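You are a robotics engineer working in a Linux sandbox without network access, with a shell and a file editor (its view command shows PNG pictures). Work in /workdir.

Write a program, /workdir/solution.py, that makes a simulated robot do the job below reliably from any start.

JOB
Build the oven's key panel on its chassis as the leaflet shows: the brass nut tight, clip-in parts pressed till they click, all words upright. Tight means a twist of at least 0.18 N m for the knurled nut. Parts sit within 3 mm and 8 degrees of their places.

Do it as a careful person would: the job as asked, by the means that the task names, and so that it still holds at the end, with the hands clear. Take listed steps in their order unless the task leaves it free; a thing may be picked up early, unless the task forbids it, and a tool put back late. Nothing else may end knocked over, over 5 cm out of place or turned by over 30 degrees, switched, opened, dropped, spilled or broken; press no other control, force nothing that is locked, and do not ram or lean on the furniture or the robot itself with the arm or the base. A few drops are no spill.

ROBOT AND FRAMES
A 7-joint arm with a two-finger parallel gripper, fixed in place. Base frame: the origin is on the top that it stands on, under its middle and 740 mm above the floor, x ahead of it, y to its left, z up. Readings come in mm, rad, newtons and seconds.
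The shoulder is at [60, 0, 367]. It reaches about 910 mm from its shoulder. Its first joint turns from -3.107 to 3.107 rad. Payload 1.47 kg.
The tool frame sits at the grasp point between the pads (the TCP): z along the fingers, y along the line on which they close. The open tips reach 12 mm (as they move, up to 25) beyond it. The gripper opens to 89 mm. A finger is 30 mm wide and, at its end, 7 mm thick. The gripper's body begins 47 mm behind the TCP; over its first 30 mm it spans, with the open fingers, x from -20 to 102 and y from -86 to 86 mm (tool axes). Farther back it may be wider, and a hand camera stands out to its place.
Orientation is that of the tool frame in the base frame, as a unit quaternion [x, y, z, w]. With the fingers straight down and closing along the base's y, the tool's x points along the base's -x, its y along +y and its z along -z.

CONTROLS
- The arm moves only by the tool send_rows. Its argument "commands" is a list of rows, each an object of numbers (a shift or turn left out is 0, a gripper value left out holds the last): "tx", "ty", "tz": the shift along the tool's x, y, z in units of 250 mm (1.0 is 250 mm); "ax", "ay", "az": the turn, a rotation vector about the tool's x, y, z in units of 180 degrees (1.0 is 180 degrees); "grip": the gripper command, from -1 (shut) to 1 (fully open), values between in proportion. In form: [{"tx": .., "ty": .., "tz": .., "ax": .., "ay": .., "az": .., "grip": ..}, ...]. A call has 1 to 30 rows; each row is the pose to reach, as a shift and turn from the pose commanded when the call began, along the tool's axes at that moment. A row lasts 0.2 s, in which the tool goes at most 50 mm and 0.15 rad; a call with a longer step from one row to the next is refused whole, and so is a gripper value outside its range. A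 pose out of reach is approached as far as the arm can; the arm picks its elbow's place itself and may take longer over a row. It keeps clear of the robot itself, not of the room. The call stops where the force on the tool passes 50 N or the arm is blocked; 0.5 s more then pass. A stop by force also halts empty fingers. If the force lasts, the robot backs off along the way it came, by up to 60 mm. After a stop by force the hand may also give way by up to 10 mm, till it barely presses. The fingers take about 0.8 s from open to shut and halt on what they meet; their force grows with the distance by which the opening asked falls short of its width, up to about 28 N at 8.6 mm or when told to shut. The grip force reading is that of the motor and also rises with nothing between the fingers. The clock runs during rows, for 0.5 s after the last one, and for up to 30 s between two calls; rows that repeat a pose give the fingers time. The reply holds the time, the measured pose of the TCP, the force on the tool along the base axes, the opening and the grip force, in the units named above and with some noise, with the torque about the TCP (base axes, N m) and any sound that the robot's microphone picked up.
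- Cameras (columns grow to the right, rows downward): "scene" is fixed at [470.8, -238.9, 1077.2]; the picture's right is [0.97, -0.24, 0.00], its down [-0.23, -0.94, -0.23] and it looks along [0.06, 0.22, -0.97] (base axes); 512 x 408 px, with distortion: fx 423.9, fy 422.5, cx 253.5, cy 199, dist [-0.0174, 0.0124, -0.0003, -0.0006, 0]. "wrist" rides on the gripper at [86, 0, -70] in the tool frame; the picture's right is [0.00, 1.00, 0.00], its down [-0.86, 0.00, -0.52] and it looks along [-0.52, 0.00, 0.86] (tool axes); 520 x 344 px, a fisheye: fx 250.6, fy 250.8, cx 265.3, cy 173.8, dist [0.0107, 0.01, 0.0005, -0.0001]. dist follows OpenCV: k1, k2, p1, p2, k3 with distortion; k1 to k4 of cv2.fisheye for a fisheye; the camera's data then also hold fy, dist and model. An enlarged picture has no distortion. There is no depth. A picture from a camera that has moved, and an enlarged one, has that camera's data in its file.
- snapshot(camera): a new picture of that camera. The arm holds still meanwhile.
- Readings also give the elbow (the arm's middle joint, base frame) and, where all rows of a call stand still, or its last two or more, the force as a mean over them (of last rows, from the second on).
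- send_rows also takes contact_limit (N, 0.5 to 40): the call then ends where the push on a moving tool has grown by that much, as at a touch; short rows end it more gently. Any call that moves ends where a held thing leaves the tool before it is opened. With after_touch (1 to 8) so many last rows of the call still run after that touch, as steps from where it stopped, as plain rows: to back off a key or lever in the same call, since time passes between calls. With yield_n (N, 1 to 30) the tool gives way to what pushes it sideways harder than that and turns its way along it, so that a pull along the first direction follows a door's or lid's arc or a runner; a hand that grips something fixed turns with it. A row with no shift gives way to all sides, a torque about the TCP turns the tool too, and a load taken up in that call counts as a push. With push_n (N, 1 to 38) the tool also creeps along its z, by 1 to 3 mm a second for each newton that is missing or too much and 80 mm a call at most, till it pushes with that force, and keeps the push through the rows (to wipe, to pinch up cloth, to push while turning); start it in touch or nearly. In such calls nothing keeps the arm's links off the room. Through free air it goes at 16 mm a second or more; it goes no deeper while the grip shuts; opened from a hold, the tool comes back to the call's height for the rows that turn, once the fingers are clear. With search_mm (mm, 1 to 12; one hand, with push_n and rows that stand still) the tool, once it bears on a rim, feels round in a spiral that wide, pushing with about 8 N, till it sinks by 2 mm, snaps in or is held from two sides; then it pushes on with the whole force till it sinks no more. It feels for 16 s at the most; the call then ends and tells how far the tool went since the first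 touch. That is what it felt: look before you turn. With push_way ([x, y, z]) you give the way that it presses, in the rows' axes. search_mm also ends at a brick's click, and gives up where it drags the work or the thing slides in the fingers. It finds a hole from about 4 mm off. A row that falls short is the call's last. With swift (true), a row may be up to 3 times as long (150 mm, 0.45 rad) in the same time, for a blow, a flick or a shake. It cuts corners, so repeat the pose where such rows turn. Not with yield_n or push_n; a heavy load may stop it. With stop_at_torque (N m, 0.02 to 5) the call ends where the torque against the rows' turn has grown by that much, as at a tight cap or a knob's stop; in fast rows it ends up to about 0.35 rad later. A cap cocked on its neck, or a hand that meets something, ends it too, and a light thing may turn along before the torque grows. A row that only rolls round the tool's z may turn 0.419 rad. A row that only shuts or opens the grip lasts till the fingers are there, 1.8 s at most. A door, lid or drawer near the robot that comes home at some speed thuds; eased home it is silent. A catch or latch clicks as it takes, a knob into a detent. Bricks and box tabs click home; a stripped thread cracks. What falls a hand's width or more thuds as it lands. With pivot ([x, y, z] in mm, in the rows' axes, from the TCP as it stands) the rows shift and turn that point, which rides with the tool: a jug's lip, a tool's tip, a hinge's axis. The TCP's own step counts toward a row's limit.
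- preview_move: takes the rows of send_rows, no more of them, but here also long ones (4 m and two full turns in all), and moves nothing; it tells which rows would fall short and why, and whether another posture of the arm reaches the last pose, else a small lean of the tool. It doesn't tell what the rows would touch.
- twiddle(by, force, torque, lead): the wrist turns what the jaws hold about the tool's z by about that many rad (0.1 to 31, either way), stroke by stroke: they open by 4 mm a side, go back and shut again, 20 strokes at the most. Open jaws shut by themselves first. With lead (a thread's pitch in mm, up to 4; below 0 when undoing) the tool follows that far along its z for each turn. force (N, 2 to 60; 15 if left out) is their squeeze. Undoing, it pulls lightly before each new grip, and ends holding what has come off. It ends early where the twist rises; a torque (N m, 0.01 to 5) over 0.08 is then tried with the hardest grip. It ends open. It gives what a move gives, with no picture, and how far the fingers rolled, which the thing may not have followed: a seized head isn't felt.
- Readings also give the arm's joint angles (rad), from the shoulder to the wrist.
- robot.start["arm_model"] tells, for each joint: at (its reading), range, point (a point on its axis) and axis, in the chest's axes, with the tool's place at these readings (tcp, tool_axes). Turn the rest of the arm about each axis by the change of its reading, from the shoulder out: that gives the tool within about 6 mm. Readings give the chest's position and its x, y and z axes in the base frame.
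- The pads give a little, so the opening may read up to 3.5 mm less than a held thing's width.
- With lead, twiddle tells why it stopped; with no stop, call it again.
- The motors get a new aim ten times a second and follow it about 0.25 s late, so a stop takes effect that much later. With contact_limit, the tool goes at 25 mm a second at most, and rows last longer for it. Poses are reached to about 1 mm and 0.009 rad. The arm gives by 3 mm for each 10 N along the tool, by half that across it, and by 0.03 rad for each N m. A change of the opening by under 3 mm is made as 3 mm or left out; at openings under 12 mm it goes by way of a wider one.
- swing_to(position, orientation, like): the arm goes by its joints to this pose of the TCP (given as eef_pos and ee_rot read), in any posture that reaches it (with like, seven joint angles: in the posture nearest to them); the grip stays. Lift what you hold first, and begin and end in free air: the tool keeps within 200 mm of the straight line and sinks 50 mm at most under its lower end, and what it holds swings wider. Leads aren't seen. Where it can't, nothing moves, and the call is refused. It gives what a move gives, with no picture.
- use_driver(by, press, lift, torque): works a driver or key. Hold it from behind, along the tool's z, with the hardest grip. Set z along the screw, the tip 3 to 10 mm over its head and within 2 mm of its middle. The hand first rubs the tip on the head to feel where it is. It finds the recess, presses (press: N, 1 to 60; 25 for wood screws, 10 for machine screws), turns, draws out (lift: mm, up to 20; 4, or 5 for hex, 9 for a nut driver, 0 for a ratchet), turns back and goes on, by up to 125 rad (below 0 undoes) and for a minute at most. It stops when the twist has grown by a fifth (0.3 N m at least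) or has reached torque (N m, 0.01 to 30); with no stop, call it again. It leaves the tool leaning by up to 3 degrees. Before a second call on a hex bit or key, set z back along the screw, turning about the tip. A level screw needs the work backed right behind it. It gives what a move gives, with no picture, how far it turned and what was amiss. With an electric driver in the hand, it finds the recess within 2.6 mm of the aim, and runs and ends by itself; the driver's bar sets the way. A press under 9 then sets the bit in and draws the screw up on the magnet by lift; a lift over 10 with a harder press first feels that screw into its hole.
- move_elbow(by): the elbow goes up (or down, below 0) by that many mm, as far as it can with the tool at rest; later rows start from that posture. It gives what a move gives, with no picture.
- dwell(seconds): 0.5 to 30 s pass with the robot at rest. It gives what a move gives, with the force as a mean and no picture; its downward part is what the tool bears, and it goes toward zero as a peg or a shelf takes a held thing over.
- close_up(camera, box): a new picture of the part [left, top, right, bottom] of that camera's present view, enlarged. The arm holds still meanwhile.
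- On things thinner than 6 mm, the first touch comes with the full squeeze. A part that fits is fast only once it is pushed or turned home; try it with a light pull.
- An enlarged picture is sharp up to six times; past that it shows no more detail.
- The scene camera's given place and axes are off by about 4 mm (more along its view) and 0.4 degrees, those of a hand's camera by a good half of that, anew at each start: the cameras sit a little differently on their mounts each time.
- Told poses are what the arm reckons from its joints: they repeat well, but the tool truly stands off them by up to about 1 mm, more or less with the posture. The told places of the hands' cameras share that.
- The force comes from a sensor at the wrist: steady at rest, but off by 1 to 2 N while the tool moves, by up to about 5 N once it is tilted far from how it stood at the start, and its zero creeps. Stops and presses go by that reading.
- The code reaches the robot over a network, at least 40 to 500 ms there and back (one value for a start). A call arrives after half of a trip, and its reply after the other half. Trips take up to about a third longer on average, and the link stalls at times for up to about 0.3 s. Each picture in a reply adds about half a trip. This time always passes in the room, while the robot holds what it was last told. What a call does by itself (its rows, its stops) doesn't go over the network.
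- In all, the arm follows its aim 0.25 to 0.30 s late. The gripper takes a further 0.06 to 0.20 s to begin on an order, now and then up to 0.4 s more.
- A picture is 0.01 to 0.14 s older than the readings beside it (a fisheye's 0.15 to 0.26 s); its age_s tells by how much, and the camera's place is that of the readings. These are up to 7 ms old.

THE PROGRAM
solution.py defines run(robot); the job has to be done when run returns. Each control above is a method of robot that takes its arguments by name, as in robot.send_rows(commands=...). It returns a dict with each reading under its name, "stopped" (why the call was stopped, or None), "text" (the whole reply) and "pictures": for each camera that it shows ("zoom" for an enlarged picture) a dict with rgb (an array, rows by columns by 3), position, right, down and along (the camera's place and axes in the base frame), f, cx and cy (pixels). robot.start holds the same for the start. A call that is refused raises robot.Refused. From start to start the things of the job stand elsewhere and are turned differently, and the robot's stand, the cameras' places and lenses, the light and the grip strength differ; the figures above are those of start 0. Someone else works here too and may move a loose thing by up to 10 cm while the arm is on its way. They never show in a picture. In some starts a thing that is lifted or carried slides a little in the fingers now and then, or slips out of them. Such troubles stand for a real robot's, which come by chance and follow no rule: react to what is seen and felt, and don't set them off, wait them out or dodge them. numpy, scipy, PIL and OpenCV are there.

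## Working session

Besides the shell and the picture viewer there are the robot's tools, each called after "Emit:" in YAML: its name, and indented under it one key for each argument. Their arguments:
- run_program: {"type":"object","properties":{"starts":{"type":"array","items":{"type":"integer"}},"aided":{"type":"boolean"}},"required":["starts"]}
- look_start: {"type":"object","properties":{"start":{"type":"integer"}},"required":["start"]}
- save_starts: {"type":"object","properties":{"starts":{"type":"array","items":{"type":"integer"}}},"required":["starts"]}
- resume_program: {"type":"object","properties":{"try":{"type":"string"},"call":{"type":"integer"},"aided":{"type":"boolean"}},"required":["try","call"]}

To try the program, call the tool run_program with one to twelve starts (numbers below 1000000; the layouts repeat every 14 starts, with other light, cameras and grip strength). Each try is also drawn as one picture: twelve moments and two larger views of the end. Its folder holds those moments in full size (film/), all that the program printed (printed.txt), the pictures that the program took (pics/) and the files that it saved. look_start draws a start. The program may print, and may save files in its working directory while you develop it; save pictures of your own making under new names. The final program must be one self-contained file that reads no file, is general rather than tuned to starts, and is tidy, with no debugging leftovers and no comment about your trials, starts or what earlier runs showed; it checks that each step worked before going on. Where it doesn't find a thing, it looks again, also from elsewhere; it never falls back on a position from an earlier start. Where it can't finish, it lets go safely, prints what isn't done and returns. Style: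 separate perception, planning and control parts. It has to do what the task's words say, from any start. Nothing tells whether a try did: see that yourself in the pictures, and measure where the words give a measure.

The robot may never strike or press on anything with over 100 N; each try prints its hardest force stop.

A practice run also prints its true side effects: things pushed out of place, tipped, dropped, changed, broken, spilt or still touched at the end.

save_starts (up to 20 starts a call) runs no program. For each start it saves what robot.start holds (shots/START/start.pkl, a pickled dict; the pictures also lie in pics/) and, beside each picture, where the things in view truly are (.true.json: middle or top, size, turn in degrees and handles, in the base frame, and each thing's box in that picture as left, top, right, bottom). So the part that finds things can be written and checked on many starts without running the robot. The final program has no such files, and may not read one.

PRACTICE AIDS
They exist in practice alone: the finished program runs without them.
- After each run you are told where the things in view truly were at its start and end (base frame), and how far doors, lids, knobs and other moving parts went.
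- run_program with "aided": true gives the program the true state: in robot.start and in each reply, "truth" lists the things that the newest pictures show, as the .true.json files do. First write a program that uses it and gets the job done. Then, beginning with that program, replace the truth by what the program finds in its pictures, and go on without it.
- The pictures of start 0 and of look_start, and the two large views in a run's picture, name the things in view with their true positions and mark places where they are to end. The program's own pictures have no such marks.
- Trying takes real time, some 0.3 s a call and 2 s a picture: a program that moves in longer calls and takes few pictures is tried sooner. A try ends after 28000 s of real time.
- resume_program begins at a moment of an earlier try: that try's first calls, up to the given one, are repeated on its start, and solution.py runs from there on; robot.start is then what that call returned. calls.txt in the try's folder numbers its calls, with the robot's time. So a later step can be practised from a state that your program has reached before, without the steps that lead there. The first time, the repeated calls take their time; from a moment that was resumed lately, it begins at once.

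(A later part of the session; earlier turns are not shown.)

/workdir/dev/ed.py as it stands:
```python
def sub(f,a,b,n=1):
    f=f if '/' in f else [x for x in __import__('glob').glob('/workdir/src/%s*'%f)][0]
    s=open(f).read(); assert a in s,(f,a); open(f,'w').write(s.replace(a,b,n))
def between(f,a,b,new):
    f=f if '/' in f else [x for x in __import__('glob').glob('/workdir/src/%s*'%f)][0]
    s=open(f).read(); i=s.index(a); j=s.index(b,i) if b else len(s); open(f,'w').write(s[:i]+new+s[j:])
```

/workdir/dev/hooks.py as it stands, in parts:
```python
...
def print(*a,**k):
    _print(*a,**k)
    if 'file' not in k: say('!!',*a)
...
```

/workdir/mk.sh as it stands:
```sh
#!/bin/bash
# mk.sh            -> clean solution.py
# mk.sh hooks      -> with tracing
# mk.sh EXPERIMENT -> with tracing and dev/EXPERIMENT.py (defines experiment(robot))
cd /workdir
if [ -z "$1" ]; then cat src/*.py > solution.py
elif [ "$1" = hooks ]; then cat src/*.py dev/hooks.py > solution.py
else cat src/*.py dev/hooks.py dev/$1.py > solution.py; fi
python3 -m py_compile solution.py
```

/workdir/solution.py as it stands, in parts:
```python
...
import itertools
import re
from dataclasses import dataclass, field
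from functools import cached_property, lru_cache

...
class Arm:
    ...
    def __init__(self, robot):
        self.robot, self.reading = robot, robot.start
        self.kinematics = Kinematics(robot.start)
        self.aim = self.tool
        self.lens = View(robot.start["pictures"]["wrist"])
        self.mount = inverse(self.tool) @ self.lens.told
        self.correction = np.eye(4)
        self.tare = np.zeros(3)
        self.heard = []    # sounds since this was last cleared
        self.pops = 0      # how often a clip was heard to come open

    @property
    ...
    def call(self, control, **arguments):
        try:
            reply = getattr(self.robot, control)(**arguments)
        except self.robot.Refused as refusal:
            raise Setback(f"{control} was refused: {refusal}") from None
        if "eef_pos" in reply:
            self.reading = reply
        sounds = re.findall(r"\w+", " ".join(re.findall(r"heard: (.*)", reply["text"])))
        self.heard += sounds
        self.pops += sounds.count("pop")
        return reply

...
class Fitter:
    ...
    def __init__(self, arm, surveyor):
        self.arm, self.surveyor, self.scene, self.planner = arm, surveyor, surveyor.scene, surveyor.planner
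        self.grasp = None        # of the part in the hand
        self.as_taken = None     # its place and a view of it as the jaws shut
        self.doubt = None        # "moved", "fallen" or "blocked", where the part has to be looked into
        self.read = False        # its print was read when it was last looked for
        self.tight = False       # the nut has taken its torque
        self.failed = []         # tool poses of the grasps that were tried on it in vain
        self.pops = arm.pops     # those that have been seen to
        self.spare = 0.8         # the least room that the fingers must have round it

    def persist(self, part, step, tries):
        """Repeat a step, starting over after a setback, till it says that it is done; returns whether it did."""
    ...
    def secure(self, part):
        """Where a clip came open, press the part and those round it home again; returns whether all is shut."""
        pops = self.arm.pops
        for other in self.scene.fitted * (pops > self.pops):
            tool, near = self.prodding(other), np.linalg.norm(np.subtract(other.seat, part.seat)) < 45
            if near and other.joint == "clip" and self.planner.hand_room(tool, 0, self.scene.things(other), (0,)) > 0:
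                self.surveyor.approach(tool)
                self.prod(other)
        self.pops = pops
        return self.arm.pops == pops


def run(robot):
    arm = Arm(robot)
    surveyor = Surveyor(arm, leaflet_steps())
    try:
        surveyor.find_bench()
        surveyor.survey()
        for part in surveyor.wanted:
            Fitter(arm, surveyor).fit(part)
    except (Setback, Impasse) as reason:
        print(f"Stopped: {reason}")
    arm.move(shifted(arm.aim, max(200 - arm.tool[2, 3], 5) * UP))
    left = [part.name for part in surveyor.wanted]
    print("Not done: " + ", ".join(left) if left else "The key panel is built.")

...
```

Emit:
run_program:
  starts: [96,97,100,101,103,104,108]

```text
start 96: the program ran to its end; ended at 232 s after 106 calls; force stops 0; side effects: none; picture: runs/034_start96/film.png
truly, at the start (base frame, mm): scale ring middle [867.0, 112.0, 4.0], turned -121.0 degrees; coil spring middle [259.0, 270.0, 7.0], turned 33.0 degrees; coil spring middle [515.0, -55.0, 7.0], turned -174.0 degrees; display board middle [247.0, 66.0, 8.0], turned -57.0 degrees; display cover middle [354.0, 256.0, 10.0], turned -38.0 degrees; switch board middle [353.0, 66.0, 6.0], turned 177.0 degrees; key frame middle [211.0, -45.0, 9.0], turned -77.0 degrees; thaw key cap middle [639.0, 165.0, 8.0], turned 132.0 degrees; power key cap middle [599.0, 33.0, 8.0], turned 15.0 degrees; timer key cap middle [607.0, -73.0, 8.0], turned -173.0 degrees; minus key cap middle [656.0, 293.0, 8.0], turned 173.0 degrees; plate key cap middle [750.0, 290.0, 8.0], turned -132.0 degrees; plus key cap middle [687.0, -46.0, 8.0], turned 52.0 degrees; round beeper middle [151.0, 29.0, 7.0], turned -157.0 degrees; knurled nut middle [689.0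, 33.0, 5.0], turned 12.0 degrees; timer knob middle [716.0, 147.0, 11.0], turned -171.0 degrees
truly, at the end (base frame, mm): scale ring middle [867.0, 112.0, 4.0], turned -121.0 degrees; coil spring middle [515.0, -55.0, 7.0], turned -174.0 degrees; display board middle [247.0, 66.0, 8.0], turned -57.0 degrees; display cover middle [354.0, 256.0, 10.0], turned -38.0 degrees; switch board middle [353.0, 66.0, 6.0], turned 177.0 degrees; key frame middle [211.0, -45.0, 9.0], turned -77.0 degrees; thaw key cap middle [639.0, 165.0, 8.0], turned 132.0 degrees; power key cap middle [599.0, 33.0, 8.0], turned 15.0 degrees; timer key cap middle [607.0, -73.0, 8.0], turned -173.0 degrees; minus key cap middle [656.0, 293.0, 8.0], turned 173.0 degrees; plate key cap middle [750.0, 290.0, 8.0], turned -132.0 degrees; plus key cap middle [687.0, -46.0, 8.0], turned 52.0 degrees; round beeper middle [151.0, 29.0, 7.0], turned -157.0 degrees; knurled nut middle [689.0, 33.0, 5.0], turned 12.0 degrees; timer knob middle [716.0, 147.0, 11.0], turned -171.0 degrees; stop key cap middle [610.0, 81.0, 9.0], turned -84.0 degrees
CHECK beeper True [151.  29.] d [-0.   0.4  0. ] up 1.00 calls 10
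CHECK key frame True [211. -45.] d [-0.3  0.3  0. ] up 1.00 calls 25
CHECK scale ring True [868. 111.] d [-0.1  0.1  0.1] up 1.00 calls 7
CHECK beeper False [151.  29.] d [ 0.2  0.3 -0. ] up 1.00 calls 4
CHECK scale ring False [868. 111.] d [-0.1  0.1 -0. ] up 1.00 calls 4

start 97: the program ran to its end; ended at 295 s after 113 calls; force stops 0; side effects: none; picture: runs/034_start97/film.png
truly, at the start (base frame, mm): scale ring middle [701.0, -116.0, 4.0], turned 91.0 degrees; coil spring middle [181.0, 13.0, 7.0], turned -69.0 degrees; coil spring middle [432.0, 59.0, 7.0], turned 102.0 degrees; display board middle [392.0, 186.0, 8.0], turned 48.0 degrees; display cover middle [250.0, 232.0, 10.0], turned 34.0 degrees; switch board middle [516.0, -122.0, 6.0], turned -152.0 degrees; key frame middle [325.0, 95.0, 9.0], turned -10.0 degrees; thaw key cap middle [657.0, 133.0, 8.0], turned -175.0 degrees; power key cap middle [742.0, 180.0, 8.0], turned 87.0 degrees; timer key cap middle [726.0, 9.0, 8.0], turned -152.0 degrees; minus key cap middle [878.0, 32.0, 8.0], turned -31.0 degrees; plate key cap middle [811.0, 33.0, 8.0], turned -106.0 degrees; plus key cap middle [738.0, -31.0, 8.0], turned -15.0 degrees; round beeper middle [647.0, 50.0, 7.0], turned 60.0 degrees; knurled nut middle [843.0, 179.0, 5.0], turned -66.0 degrees; timer knob middle [660.0, -23.0, 11.0], turned -78.0 degrees
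truly, at the end (base frame, mm): scale ring middle [701.0, -116.0, 4.0], turned 91.0 degrees; coil spring middle [181.0, 13.0, 7.0], turned -69.0 degrees; coil spring middle [432.0, 59.0, 7.0], turned 102.0 degrees; display board middle [392.0, 186.0, 8.0], turned 48.0 degrees; display cover middle [250.0, 232.0, 10.0], turned 34.0 degrees; switch board middle [516.0, -122.0, 6.0], turned -152.0 degrees; key frame middle [325.0, 95.0, 9.0], turned -10.0 degrees; thaw key cap middle [657.0, 133.0, 8.0], turned -175.0 degrees; power key cap middle [742.0, 180.0, 8.0], turned 87.0 degrees; timer key cap middle [726.0, 9.0, 8.0], turned -152.0 degrees; minus key cap middle [878.0, 32.0, 8.0], turned -31.0 degrees; plate key cap middle [811.0, 33.0, 8.0], turned -106.0 degrees; plus key cap middle [738.0, -31.0, 8.0], turned -15.0 degrees; round beeper middle [647.0, 50.0, 7.0], turned 60.0 degrees; knurled nut middle [843.0, 179.0, 5.0], turned -66.0 degrees; timer knob middle [660.0, -23.0, 11.0], turned -78.0 degrees
CHECK right spring True [182.  13.] d [0.4 0.2 0. ] up 1.00 calls 13
CHECK display cover True [251. 231.] d [0.  1.6 0.2] up 1.00 calls 13
CHECK white cap True [880.  32.] d [ 0.4 -0.2 -0. ] up 1.00 calls 7
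CHECK right spring False [182.  13.] d [ 0.6 -0.6 -0. ] up 1.00 calls 4
CHECK white cap False [880.  32.] d [-0.5 -0.   0. ] up 1.00 calls 4

start 100: the program ran to its end; ended at 182 s after 81 calls; force stops 0; side effects: none; picture: runs/034_start100/film.png
truly, at the start (base frame, mm): scale ring middle [778.0, 80.0, 4.0], turned -127.0 degrees; coil spring middle [265.0, -105.0, 7.0], turned -132.0 degrees; display board middle [482.0, 227.0, 8.0], turned 178.0 degrees; display cover middle [286.0, 65.0, 10.0], turned 6.0 degrees; switch board middle [240.0, 167.0, 6.0], turned 166.0 degrees; key frame middle [192.0, -24.0, 9.0], turned 30.0 degrees; thaw key cap middle [611.0, 153.0, 8.0], turned -15.0 degrees; power key cap middle [351.0, 142.0, 8.0], turned -144.0 degrees; timer key cap middle [637.0, -87.0, 8.0], turned 142.0 degrees; minus key cap middle [621.0, 23.0, 8.0], turned 112.0 degrees; plate key cap middle [760.0, 190.0, 8.0], turned 144.0 degrees; plus key cap middle [583.0, 71.0, 8.0], turned 140.0 degrees; round beeper middle [423.0, 17.0, 7.0], turned -10.0 degrees; knurled nut middle [772.0, -70.0, 5.0], turned 146.0 degrees; timer knob middle [678.0, 232.0, 11.0], turned 163.0 degrees; stop key cap middle [875.0, -27.0, 9.0], turned -74.0 degrees
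truly, at the end (base frame, mm): scale ring middle [778.0, 80.0, 4.0], turned -127.0 degrees; coil spring middle [265.0, -105.0, 7.0], turned -132.0 degrees; display board middle [482.0, 227.0, 8.0], turned 178.0 degrees; display cover middle [286.0, 65.0, 10.0], turned 6.0 degrees; switch board middle [240.0, 167.0, 6.0], turned 166.0 degrees; key frame middle [192.0, -24.0, 9.0], turned 30.0 degrees; thaw key cap middle [611.0, 153.0, 8.0], turned -15.0 degrees; power key cap middle [351.0, 142.0, 8.0], turned -144.0 degrees; timer key cap middle [637.0, -87.0, 8.0], turned 142.0 degrees; minus key cap middle [621.0, 23.0, 8.0], turned 112.0 degrees; plate key cap middle [760.0, 190.0, 8.0], turned 144.0 degrees; plus key cap middle [583.0, 71.0, 8.0], turned 140.0 degrees; knurled nut middle [772.0, -70.0, 5.0], turned 146.0 degrees; timer knob middle [678.0, 232.0, 11.0], turned 163.0 degrees; stop key cap middle [875.0, -27.0, 9.0], turned -74.0 degrees; start key cap middle [377.0, 34.0, 9.0], turned 79.0 degrees
CHECK key frame True [192. -25.] d [-0.6  0.2  0. ] up 1.00 calls 13
CHECK switch board True [241. 166.] d [-0.6  0.1  0. ] up 1.00 calls 13
CHECK STOP key True [875. -29.] d [0.3 0.9 0. ] up 1.00 calls 7
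CHECK key frame False [192. -25.] d [-0.4  0.3  0.1] up 1.00 calls 4
CHECK STOP key False [875. -29.] d [-0.   0.3  0. ] up 1.00 calls 4

start 101: the program ran to its end; ended at 230 s after 100 calls; force stops 0; side effects: none; picture: runs/034_start101/film.png
truly, at the start (base frame, mm): scale ring middle [636.0, 56.0, 4.0], turned -14.0 degrees; coil spring middle [330.0, 130.0, 7.0], turned -94.0 degrees; coil spring middle [528.0, 102.0, 7.0], turned -89.0 degrees; display board middle [167.0, -26.0, 8.0], turned -180.0 degrees; display cover middle [157.0, 258.0, 10.0], turned -77.0 degrees; switch board middle [162.0, 120.0, 6.0], turned -134.0 degrees; key frame middle [277.0, 253.0, 9.0], turned -63.0 degrees; thaw key cap middle [352.0, 198.0, 8.0], turned 34.0 degrees; power key cap middle [735.0, 52.0, 8.0], turned 42.0 degrees; timer key cap middle [605.0, 211.0, 8.0], turned -92.0 degrees; minus key cap middle [681.0, 183.0, 8.0], turned 17.0 degrees; plate key cap middle [438.0, 308.0, 8.0], turned -106.0 degrees; plus key cap middle [747.0, 160.0, 8.0], turned 15.0 degrees; round beeper middle [234.0, -45.0, 7.0], turned -156.0 degrees; knurled nut middle [754.0, 274.0, 5.0], turned -170.0 degrees; timer knob middle [574.0, -55.0, 11.0], turned -117.0 degrees
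truly, at the end (base frame, mm): scale ring middle [636.0, 56.0, 4.0], turned -14.0 degrees; coil spring middle [330.0, 130.0, 7.0], turned -94.0 degrees; coil spring middle [528.0, 102.0, 7.0], turned -89.0 degrees; display board middle [167.0, -26.0, 8.0], turned -180.0 degrees; display cover middle [157.0, 258.0, 10.0], turned -77.0 degrees; switch board middle [162.0, 120.0, 6.0], turned -134.0 degrees; key frame middle [277.0, 253.0, 9.0], turned -63.0 degrees; thaw key cap middle [352.0, 198.0, 8.0], turned 34.0 degrees; power key cap middle [735.0, 52.0, 8.0], turned 42.0 degrees; timer key cap middle [605.0, 211.0, 8.0], turned -92.0 degrees; minus key cap middle [681.0, 183.0, 8.0], turned 17.0 degrees; plate key cap middle [438.0, 308.0, 8.0], turned -106.0 degrees; plus key cap middle [747.0, 160.0, 8.0], turned 15.0 degrees; round beeper middle [234.0, -45.0, 7.0], turned -156.0 degrees; knurled nut middle [754.0, 274.0, 5.0], turned -170.0 degrees; timer knob middle [574.0, -55.0, 11.0], turned -117.0 degrees
CHECK switch board True [162. 120.] d [-0.3 -0.1  0.1] up 1.00 calls 13
CHECK display board True [167. -25.] d [-0.5 -0.4 -0.1] up 1.00 calls 10
CHECK knurled nut True [754. 274.] d [-0.7 -0.7 -0.1] up 1.00 calls 13
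CHECK switch board False [162. 120.] d [-0.   0.4 -0.1] up 1.00 calls 4
CHECK knurled nut False [754. 274.] d [-0.4 -0.2 -0. ] up 1.00 calls 4

start 103: the program ran to its end; ended at 192 s after 85 calls; force stops 0; side effects: none; picture: runs/034_start103/film.png
truly, at the start (base frame, mm): scale ring middle [748.0, -48.0, 4.0], turned 136.0 degrees; coil spring middle [157.0, -139.0, 7.0], turned -148.0 degrees; coil spring middle [541.0, -79.0, 7.0], turned 174.0 degrees; display board middle [180.0, 237.0, 8.0], turned -34.0 degrees; display cover middle [282.0, 19.0, 10.0], turned -174.0 degrees; switch board middle [252.0, 99.0, 6.0], turned -160.0 degrees; key frame middle [277.0, -87.0, 9.0], turned -127.0 degrees; thaw key cap middle [743.0, 16.0, 8.0], turned 121.0 degrees; power key cap middle [357.0, -132.0, 8.0], turned -145.0 degrees; timer key cap middle [588.0, -6.0, 8.0], turned 32.0 degrees; minus key cap middle [584.0, -49.0, 8.0], turned 164.0 degrees; plate key cap middle [333.0, 91.0, 8.0], turned -60.0 degrees; plus key cap middle [653.0, 42.0, 8.0], turned 95.0 degrees; round beeper middle [447.0, -183.0, 7.0], turned -2.0 degrees; knurled nut middle [596.0, 96.0, 5.0], turned 144.0 degrees; timer knob middle [841.0, -149.0, 11.0], turned 105.0 degrees
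truly, at the end (base frame, mm): scale ring middle [748.0, -48.0, 4.0], turned 136.0 degrees; coil spring middle [157.0, -139.0, 7.0], turned -148.0 degrees; coil spring middle [541.0, -79.0, 7.0], turned 174.0 degrees; display board middle [180.0, 237.0, 8.0], turned -34.0 degrees; display cover middle [282.0, 19.0, 10.0], turned -174.0 degrees; switch board middle [252.0, 99.0, 6.0], turned -160.0 degrees; key frame middle [277.0, -87.0, 9.0], turned -127.0 degrees; thaw key cap middle [743.0, 16.0, 8.0], turned 121.0 degrees; power key cap middle [357.0, -132.0, 8.0], turned -145.0 degrees; timer key cap middle [588.0, -6.0, 8.0], turned 32.0 degrees; minus key cap middle [584.0, -49.0, 8.0], turned 164.0 degrees; plate key cap middle [333.0, 91.0, 8.0], turned -60.0 degrees; plus key cap middle [653.0, 42.0, 8.0], turned 95.0 degrees; round beeper middle [447.0, -183.0, 7.0], turned -2.0 degrees; knurled nut middle [596.0, 96.0, 5.0], turned 144.0 degrees; timer knob middle [841.0, -149.0, 11.0], turned 105.0 degrees
CHECK OPEN key True [157.  38.] d [-0.2  0.4  0. ] up 1.00 calls 10
CHECK right spring True [ 155. -140.] d [1.1 0.5 0. ] up 1.00 calls 14
CHECK timer knob True [ 841. -149.] d [ 0.5 -0.6  0. ] up 1.00 calls 13
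CHECK OPEN key False [157.  38.] d [-0.2  0.4 -0.1] up 1.00 calls 4
CHECK timer knob False [ 841. -149.] d [-0.2 -0.6  0.1] up 1.00 calls 4

start 104: the program ran to its end; ended at 201 s after 84 calls; force stops 0; side effects: none; picture: runs/034_start104/film.png
truly, at the start (base frame, mm): scale ring middle [598.0, -28.0, 4.0], turned 61.0 degrees; coil spring middle [324.0, 43.0, 7.0], turned 176.0 degrees; coil spring middle [173.0, 48.0, 7.0], turned -152.0 degrees; display board middle [457.0, 285.0, 8.0], turned 177.0 degrees; display cover middle [189.0, 179.0, 10.0], turned -135.0 degrees; switch board middle [301.0, 190.0, 6.0], turned 156.0 degrees; key frame middle [312.0, -29.0, 9.0], turned -148.0 degrees; thaw key cap middle [688.0, 110.0, 8.0], turned -44.0 degrees; power key cap middle [804.0, 299.0, 8.0], turned -93.0 degrees; timer key cap middle [599.0, 197.0, 8.0], turned -18.0 degrees; minus key cap middle [707.0, 56.0, 8.0], turned -112.0 degrees; plate key cap middle [804.0, 206.0, 8.0], turned -155.0 degrees; plus key cap middle [760.0, 97.0, 8.0], turned -129.0 degrees; round beeper middle [403.0, -80.0, 7.0], turned -180.0 degrees; knurled nut middle [559.0, 271.0, 5.0], turned 4.0 degrees; timer knob middle [708.0, 200.0, 11.0], turned -31.0 degrees
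truly, at the end (base frame, mm): scale ring middle [598.0, -28.0, 4.0], turned 61.0 degrees; coil spring middle [173.0, 48.0, 7.0], turned -152.0 degrees; display board middle [457.0, 285.0, 8.0], turned 177.0 degrees; display cover middle [189.0, 179.0, 10.0], turned -135.0 degrees; switch board middle [301.0, 190.0, 6.0], turned 156.0 degrees; key frame middle [312.0, -29.0, 9.0], turned -148.0 degrees; thaw key cap middle [688.0, 110.0, 8.0], turned -44.0 degrees; power key cap middle [804.0, 299.0, 8.0], turned -93.0 degrees; timer key cap middle [599.0, 197.0, 8.0], turned -18.0 degrees; minus key cap middle [707.0, 56.0, 8.0], turned -112.0 degrees; plate key cap middle [804.0, 206.0, 8.0], turned -155.0 degrees; plus key cap middle [760.0, 97.0, 8.0], turned -129.0 degrees; round beeper middle [403.0, -80.0, 7.0], turned -180.0 degrees; knurled nut middle [559.0, 271.0, 5.0], turned 4.0 degrees; timer knob middle [708.0, 200.0, 11.0], turned -31.0 degrees; stop key cap middle [831.0, 49.0, 9.0], turned -148.0 degrees
CHECK right spring True [174.  49.] d [-0.1 -0.2  0. ] up 1.00 calls 10
CHECK display cover True [189. 180.] d [ 0.5 -0.6  0.2] up 1.00 calls 13
CHECK orange cap True [804. 301.] d [-0.2 -0.4  0. ] up 1.00 calls 13
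CHECK right spring False [174.  49.] d [-0.5  0.2  0. ] up 1.00 calls 4
CHECK orange cap False [804. 301.] d [-0.1 -0.1  0. ] up 1.00 calls 4

start 108: the program ran to its end; ended at 293 s after 130 calls; force stops 0; side effects: none; picture: runs/034_start108/film.png
truly, at the start (base frame, mm): scale ring middle [598.0, 277.0, 4.0], turned 169.0 degrees; coil spring middle [694.0, 114.0, 7.0], turned -144.0 degrees; display board middle [637.0, 52.0, 8.0], turned 119.0 degrees; display cover middle [893.0, 62.0, 10.0], turned 99.0 degrees; switch board middle [837.0, 214.0, 6.0], turned -106.0 degrees; key frame middle [718.0, 177.0, 9.0], turned 171.0 degrees; thaw key cap middle [219.0, 109.0, 8.0], turned -179.0 degrees; power key cap middle [221.0, 232.0, 8.0], turned -72.0 degrees; timer key cap middle [401.0, 55.0, 8.0], turned -101.0 degrees; minus key cap middle [371.0, 159.0, 8.0], turned 55.0 degrees; plate key cap middle [236.0, 184.0, 8.0], turned -9.0 degrees; plus key cap middle [281.0, 103.0, 8.0], turned -13.0 degrees; round beeper middle [764.0, 95.0, 7.0], turned -163.0 degrees; knurled nut middle [324.0, 241.0, 5.0], turned -59.0 degrees; timer knob middle [150.0, 252.0, 11.0], turned 9.0 degrees; stop key cap middle [298.0, -34.0, 9.0], turned -115.0 degrees
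truly, at the end (base frame, mm): scale ring middle [598.0, 277.0, 4.0], turned 169.0 degrees; coil spring middle [668.0, 341.0, 7.0], turned -51.0 degrees; coil spring middle [694.0, 114.0, 7.0], turned -144.0 degrees; display board middle [637.0, 52.0, 8.0], turned 119.0 degrees; display cover middle [893.0, 62.0, 10.0], turned 99.0 degrees; switch board middle [837.0, 214.0, 6.0], turned -106.0 degrees; key frame middle [718.0, 177.0, 9.0], turned 171.0 degrees; thaw key cap middle [219.0, 109.0, 8.0], turned -179.0 degrees; power key cap middle [221.0, 232.0, 8.0], turned -72.0 degrees; timer key cap middle [401.0, 55.0, 8.0], turned -101.0 degrees; minus key cap middle [371.0, 159.0, 8.0], turned 55.0 degrees; plate key cap middle [236.0, 184.0, 8.0], turned -9.0 degrees; plus key cap middle [281.0, 103.0, 8.0], turned -13.0 degrees; round beeper middle [764.0, 95.0, 7.0], turned -163.0 degrees; knurled nut middle [324.0, 241.0, 5.0], turned -59.0 degrees; timer knob middle [150.0, 252.0, 11.0], turned 9.0 degrees
CHECK START key True [173. 198.] d [ 0.1 -0.1  0. ] up 1.00 calls 13
CHECK timer knob True [150. 252.] d [-0.3 -0.3  0. ] up 1.00 calls 13
CHECK display cover True [892.  62.] d [-0.5 -0.   0.1] up 1.00 calls 43
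CHECK START key False [174. 198.] d [-0.4  0.2  0. ] up 1.00 calls 4
CHECK display cover False [892.  62.] d [-0.4  0.5 -0.1] up 1.00 calls 4
```

```bash
cd /workdir && ls runs/033_start103 && head -12 runs/033_start103/calls.txt && grep -n -i "twiddle" runs/033_start103/calls.txt | head; grep -c -i "snap" runs/033_start103/calls.txt; cat dev/sounds.py; ls runs/033_start103/film; df -h /workdir | tail -1
```

```text
calls.txt
film
film.png
log.pkl
pics
printed.txt
solution.py
state0.pkl
state1.pkl
state10.pkl
state11.pkl
state12.pkl
state13.pkl
state14.pkl
state15.pkl
state16.pkl
state17.pkl
state18.pkl
state2.pkl
state3.pkl
state4.pkl
state5.pkl
state6.pkl
state7.pkl
state8.pkl
state9.pkl
trace.txt
1 1.1 s send_rows
2 4.6 s swing_to
3 5.7 s dwell
4 5.8 s snapshot
5 9.7 s swing_to
6 10.9 s dwell
7 11.0 s close_up
8 13.3 s swing_to
9 14.4 s dwell
10 14.5 s close_up
11 18.7 s swing_to
12 19.8 s dwell
199:199 393.9 s twiddle
201:201 455.4 s twiddle
203:203 480.5 s twiddle
2
import sys,glob,re
for d in sorted(glob.glob('/workdir/runs/%s_*'%sys.argv[1])):
    T=open(d+'/trace.txt').read().split('== state')[1:]
    for s in T:
        name=re.match(r' \d+ (.*) call',s).group(1)
        snd=[(l.split()[2].split('/')[-2:],re.search(r"heard: ([^']*)",l).group(1)) for l in s.split('\n') if 'heard:' in l]
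        n=len(re.findall(r'click/press',s)); prod='prod' in s
        if len(snd)>1 or n>2 or prod or (snd and 'snap' not in snd[-1][1]):
            print(d[-2:],name,'presses',n,'PROD' if prod else '',[('/'.join(a),b) for a,b in snd])
00_0s.png
01_41s.png
02_67s.png
03_103s.png
04_150s.png
05_209s.png
06_262s.png
07_455s.png
08_632s.png
09_822s.png
10_916s.png
11_1042s.png
/dev/vda        252G   13G   69G  16% /
```

View /workdir/runs/033_start103/film.png

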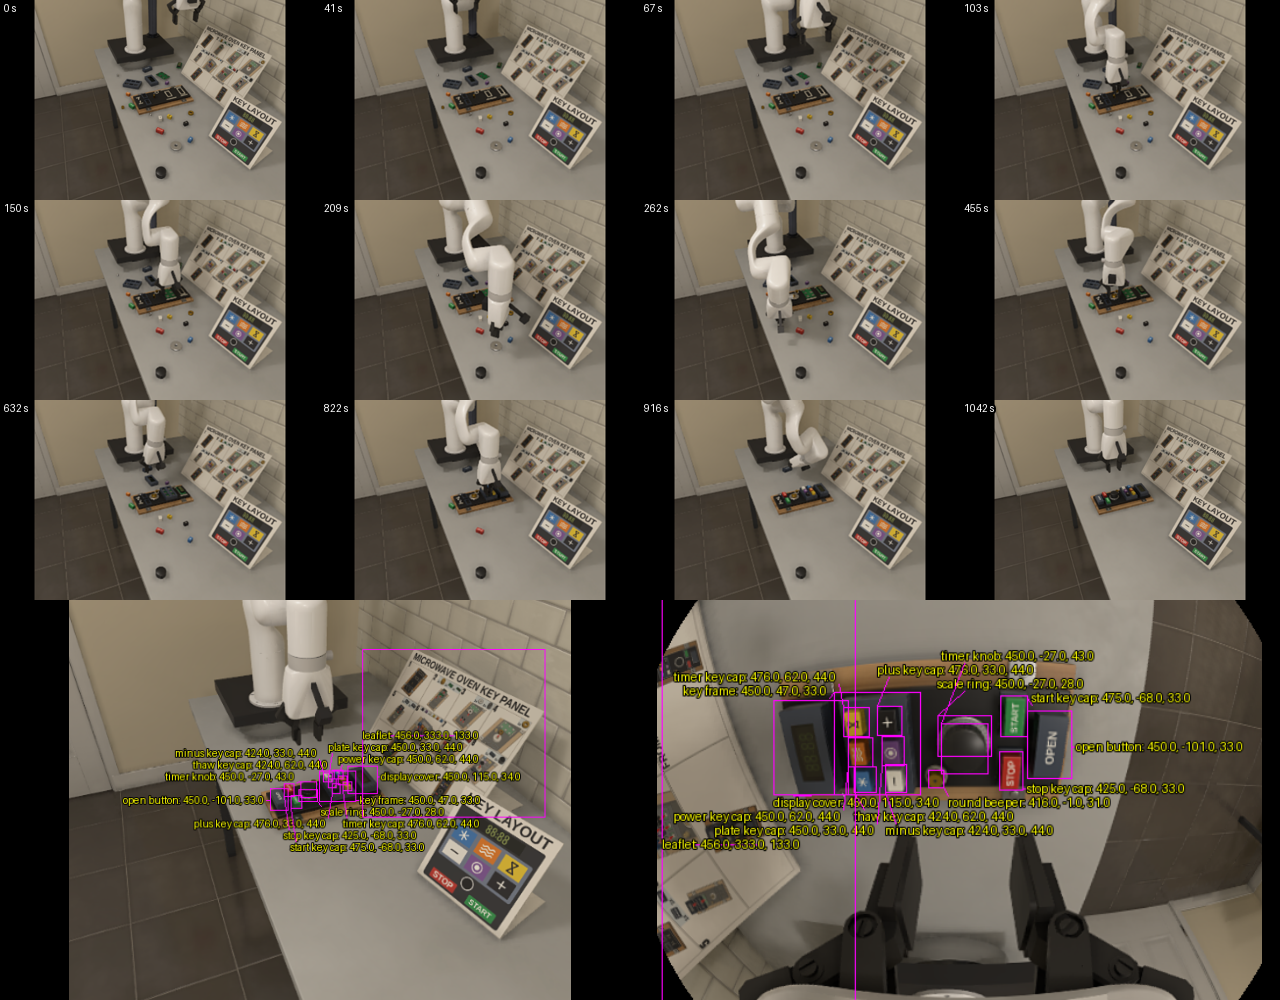

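```bash
cd /workdir && python3 - <<'E'
exec(open('dev/ed.py').read())
sub('00','import re\n','import re\nfrom collections import Counter\n')
sub('70','''        self.heard = []    # sounds since this was last cleared
        self.pops = 0      # how often a clip was heard to come open
''','''        self.heard = []            # sounds since this was last cleared
        self.sounds = Counter()    # all sounds: a clip snaps as it takes and pops as it comes open
''')
sub('70','''        self.pops += sounds.count("pop")
''','''        self.sounds.update(sounds)
''')
sub('74','''        self.pops = arm.pops     # those that have been seen to
        self.spare = 0.8         # the least room that the fingers must have round it
''','''        self.spare = 0.8         # the least room that the fingers must have round it
        self.pops = arm.sounds["pop"]    # those that have been seen to
''')
sub('74','pops = self.arm.pops\n','pops = self.arm.sounds["pop"]\n')
sub('74','return self.arm.pops == pops','return self.arm.sounds["pop"] == pops')
sub('74','''    left = [part.name for part in surveyor.wanted]
    print("Not done: " + ", ".join(left) if left else "The key panel is built.")''','''    if surveyor.wanted:
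        print("Not done: " + ", ".join(part.name for part in surveyor.wanted))
    else:
        print(f"The key panel is built, with the nut tight and {arm.sounds['snap']} clicks heard.")''')
E
grep -n "pops" src/*.py dev/hooks.py; awk 'length>120{print FILENAME": "FNR}' src/*.py; ./mk.sh && wc -l solution.py && python3 -m pyflakes solution.py 2>&1 | head; grep -n -i "start [0-9]\|trial\|debug\|open(\|pickle\|truth\|run 0" solution.py; tail -22 solution.py
```

```text
src/70_arm.py:30:        self.sounds = Counter()    # all sounds: a clip snaps as it takes and pops as it comes open
src/74_fit.py:22:        self.pops = arm.sounds["pop"]    # those that have been seen to
src/74_fit.py:336:        pops = self.arm.sounds["pop"]
src/74_fit.py:337:        for other in self.scene.fitted * (pops > self.pops):
src/74_fit.py:342:        self.pops = pops
src/74_fit.py:343:        return self.arm.sounds["pop"] == pops
2423 solution.py
python3.13: No module named pyflakes
            if near and other.joint == "clip" and self.planner.hand_room(tool, 0, self.scene.things(other), (0,)) > 0:
                self.surveyor.approach(tool)
                self.prod(other)
        self.pops = pops
        return self.arm.sounds["pop"] == pops


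def run(robot):
    arm = Arm(robot)
    surveyor = Surveyor(arm, leaflet_steps())
    try:
        surveyor.find_bench()
        surveyor.survey()
        for part in surveyor.wanted:
            Fitter(arm, surveyor).fit(part)
    except (Setback, Impasse) as reason:
        print(f"Stopped: {reason}")
    arm.move(shifted(arm.aim, max(200 - arm.tool[2, 3], 5) * UP))
    if surveyor.wanted:
        print("Not done: " + ", ".join(part.name for part in surveyor.wanted))
    else:
        print(f"The key panel is built, with the nut tight and {arm.sounds['snap']} clicks heard.")
```

```bash
cd /workdir && rm -rf /tmp/src_run035 && cp -r src /tmp/src_run035
```

```text
(no output)
```

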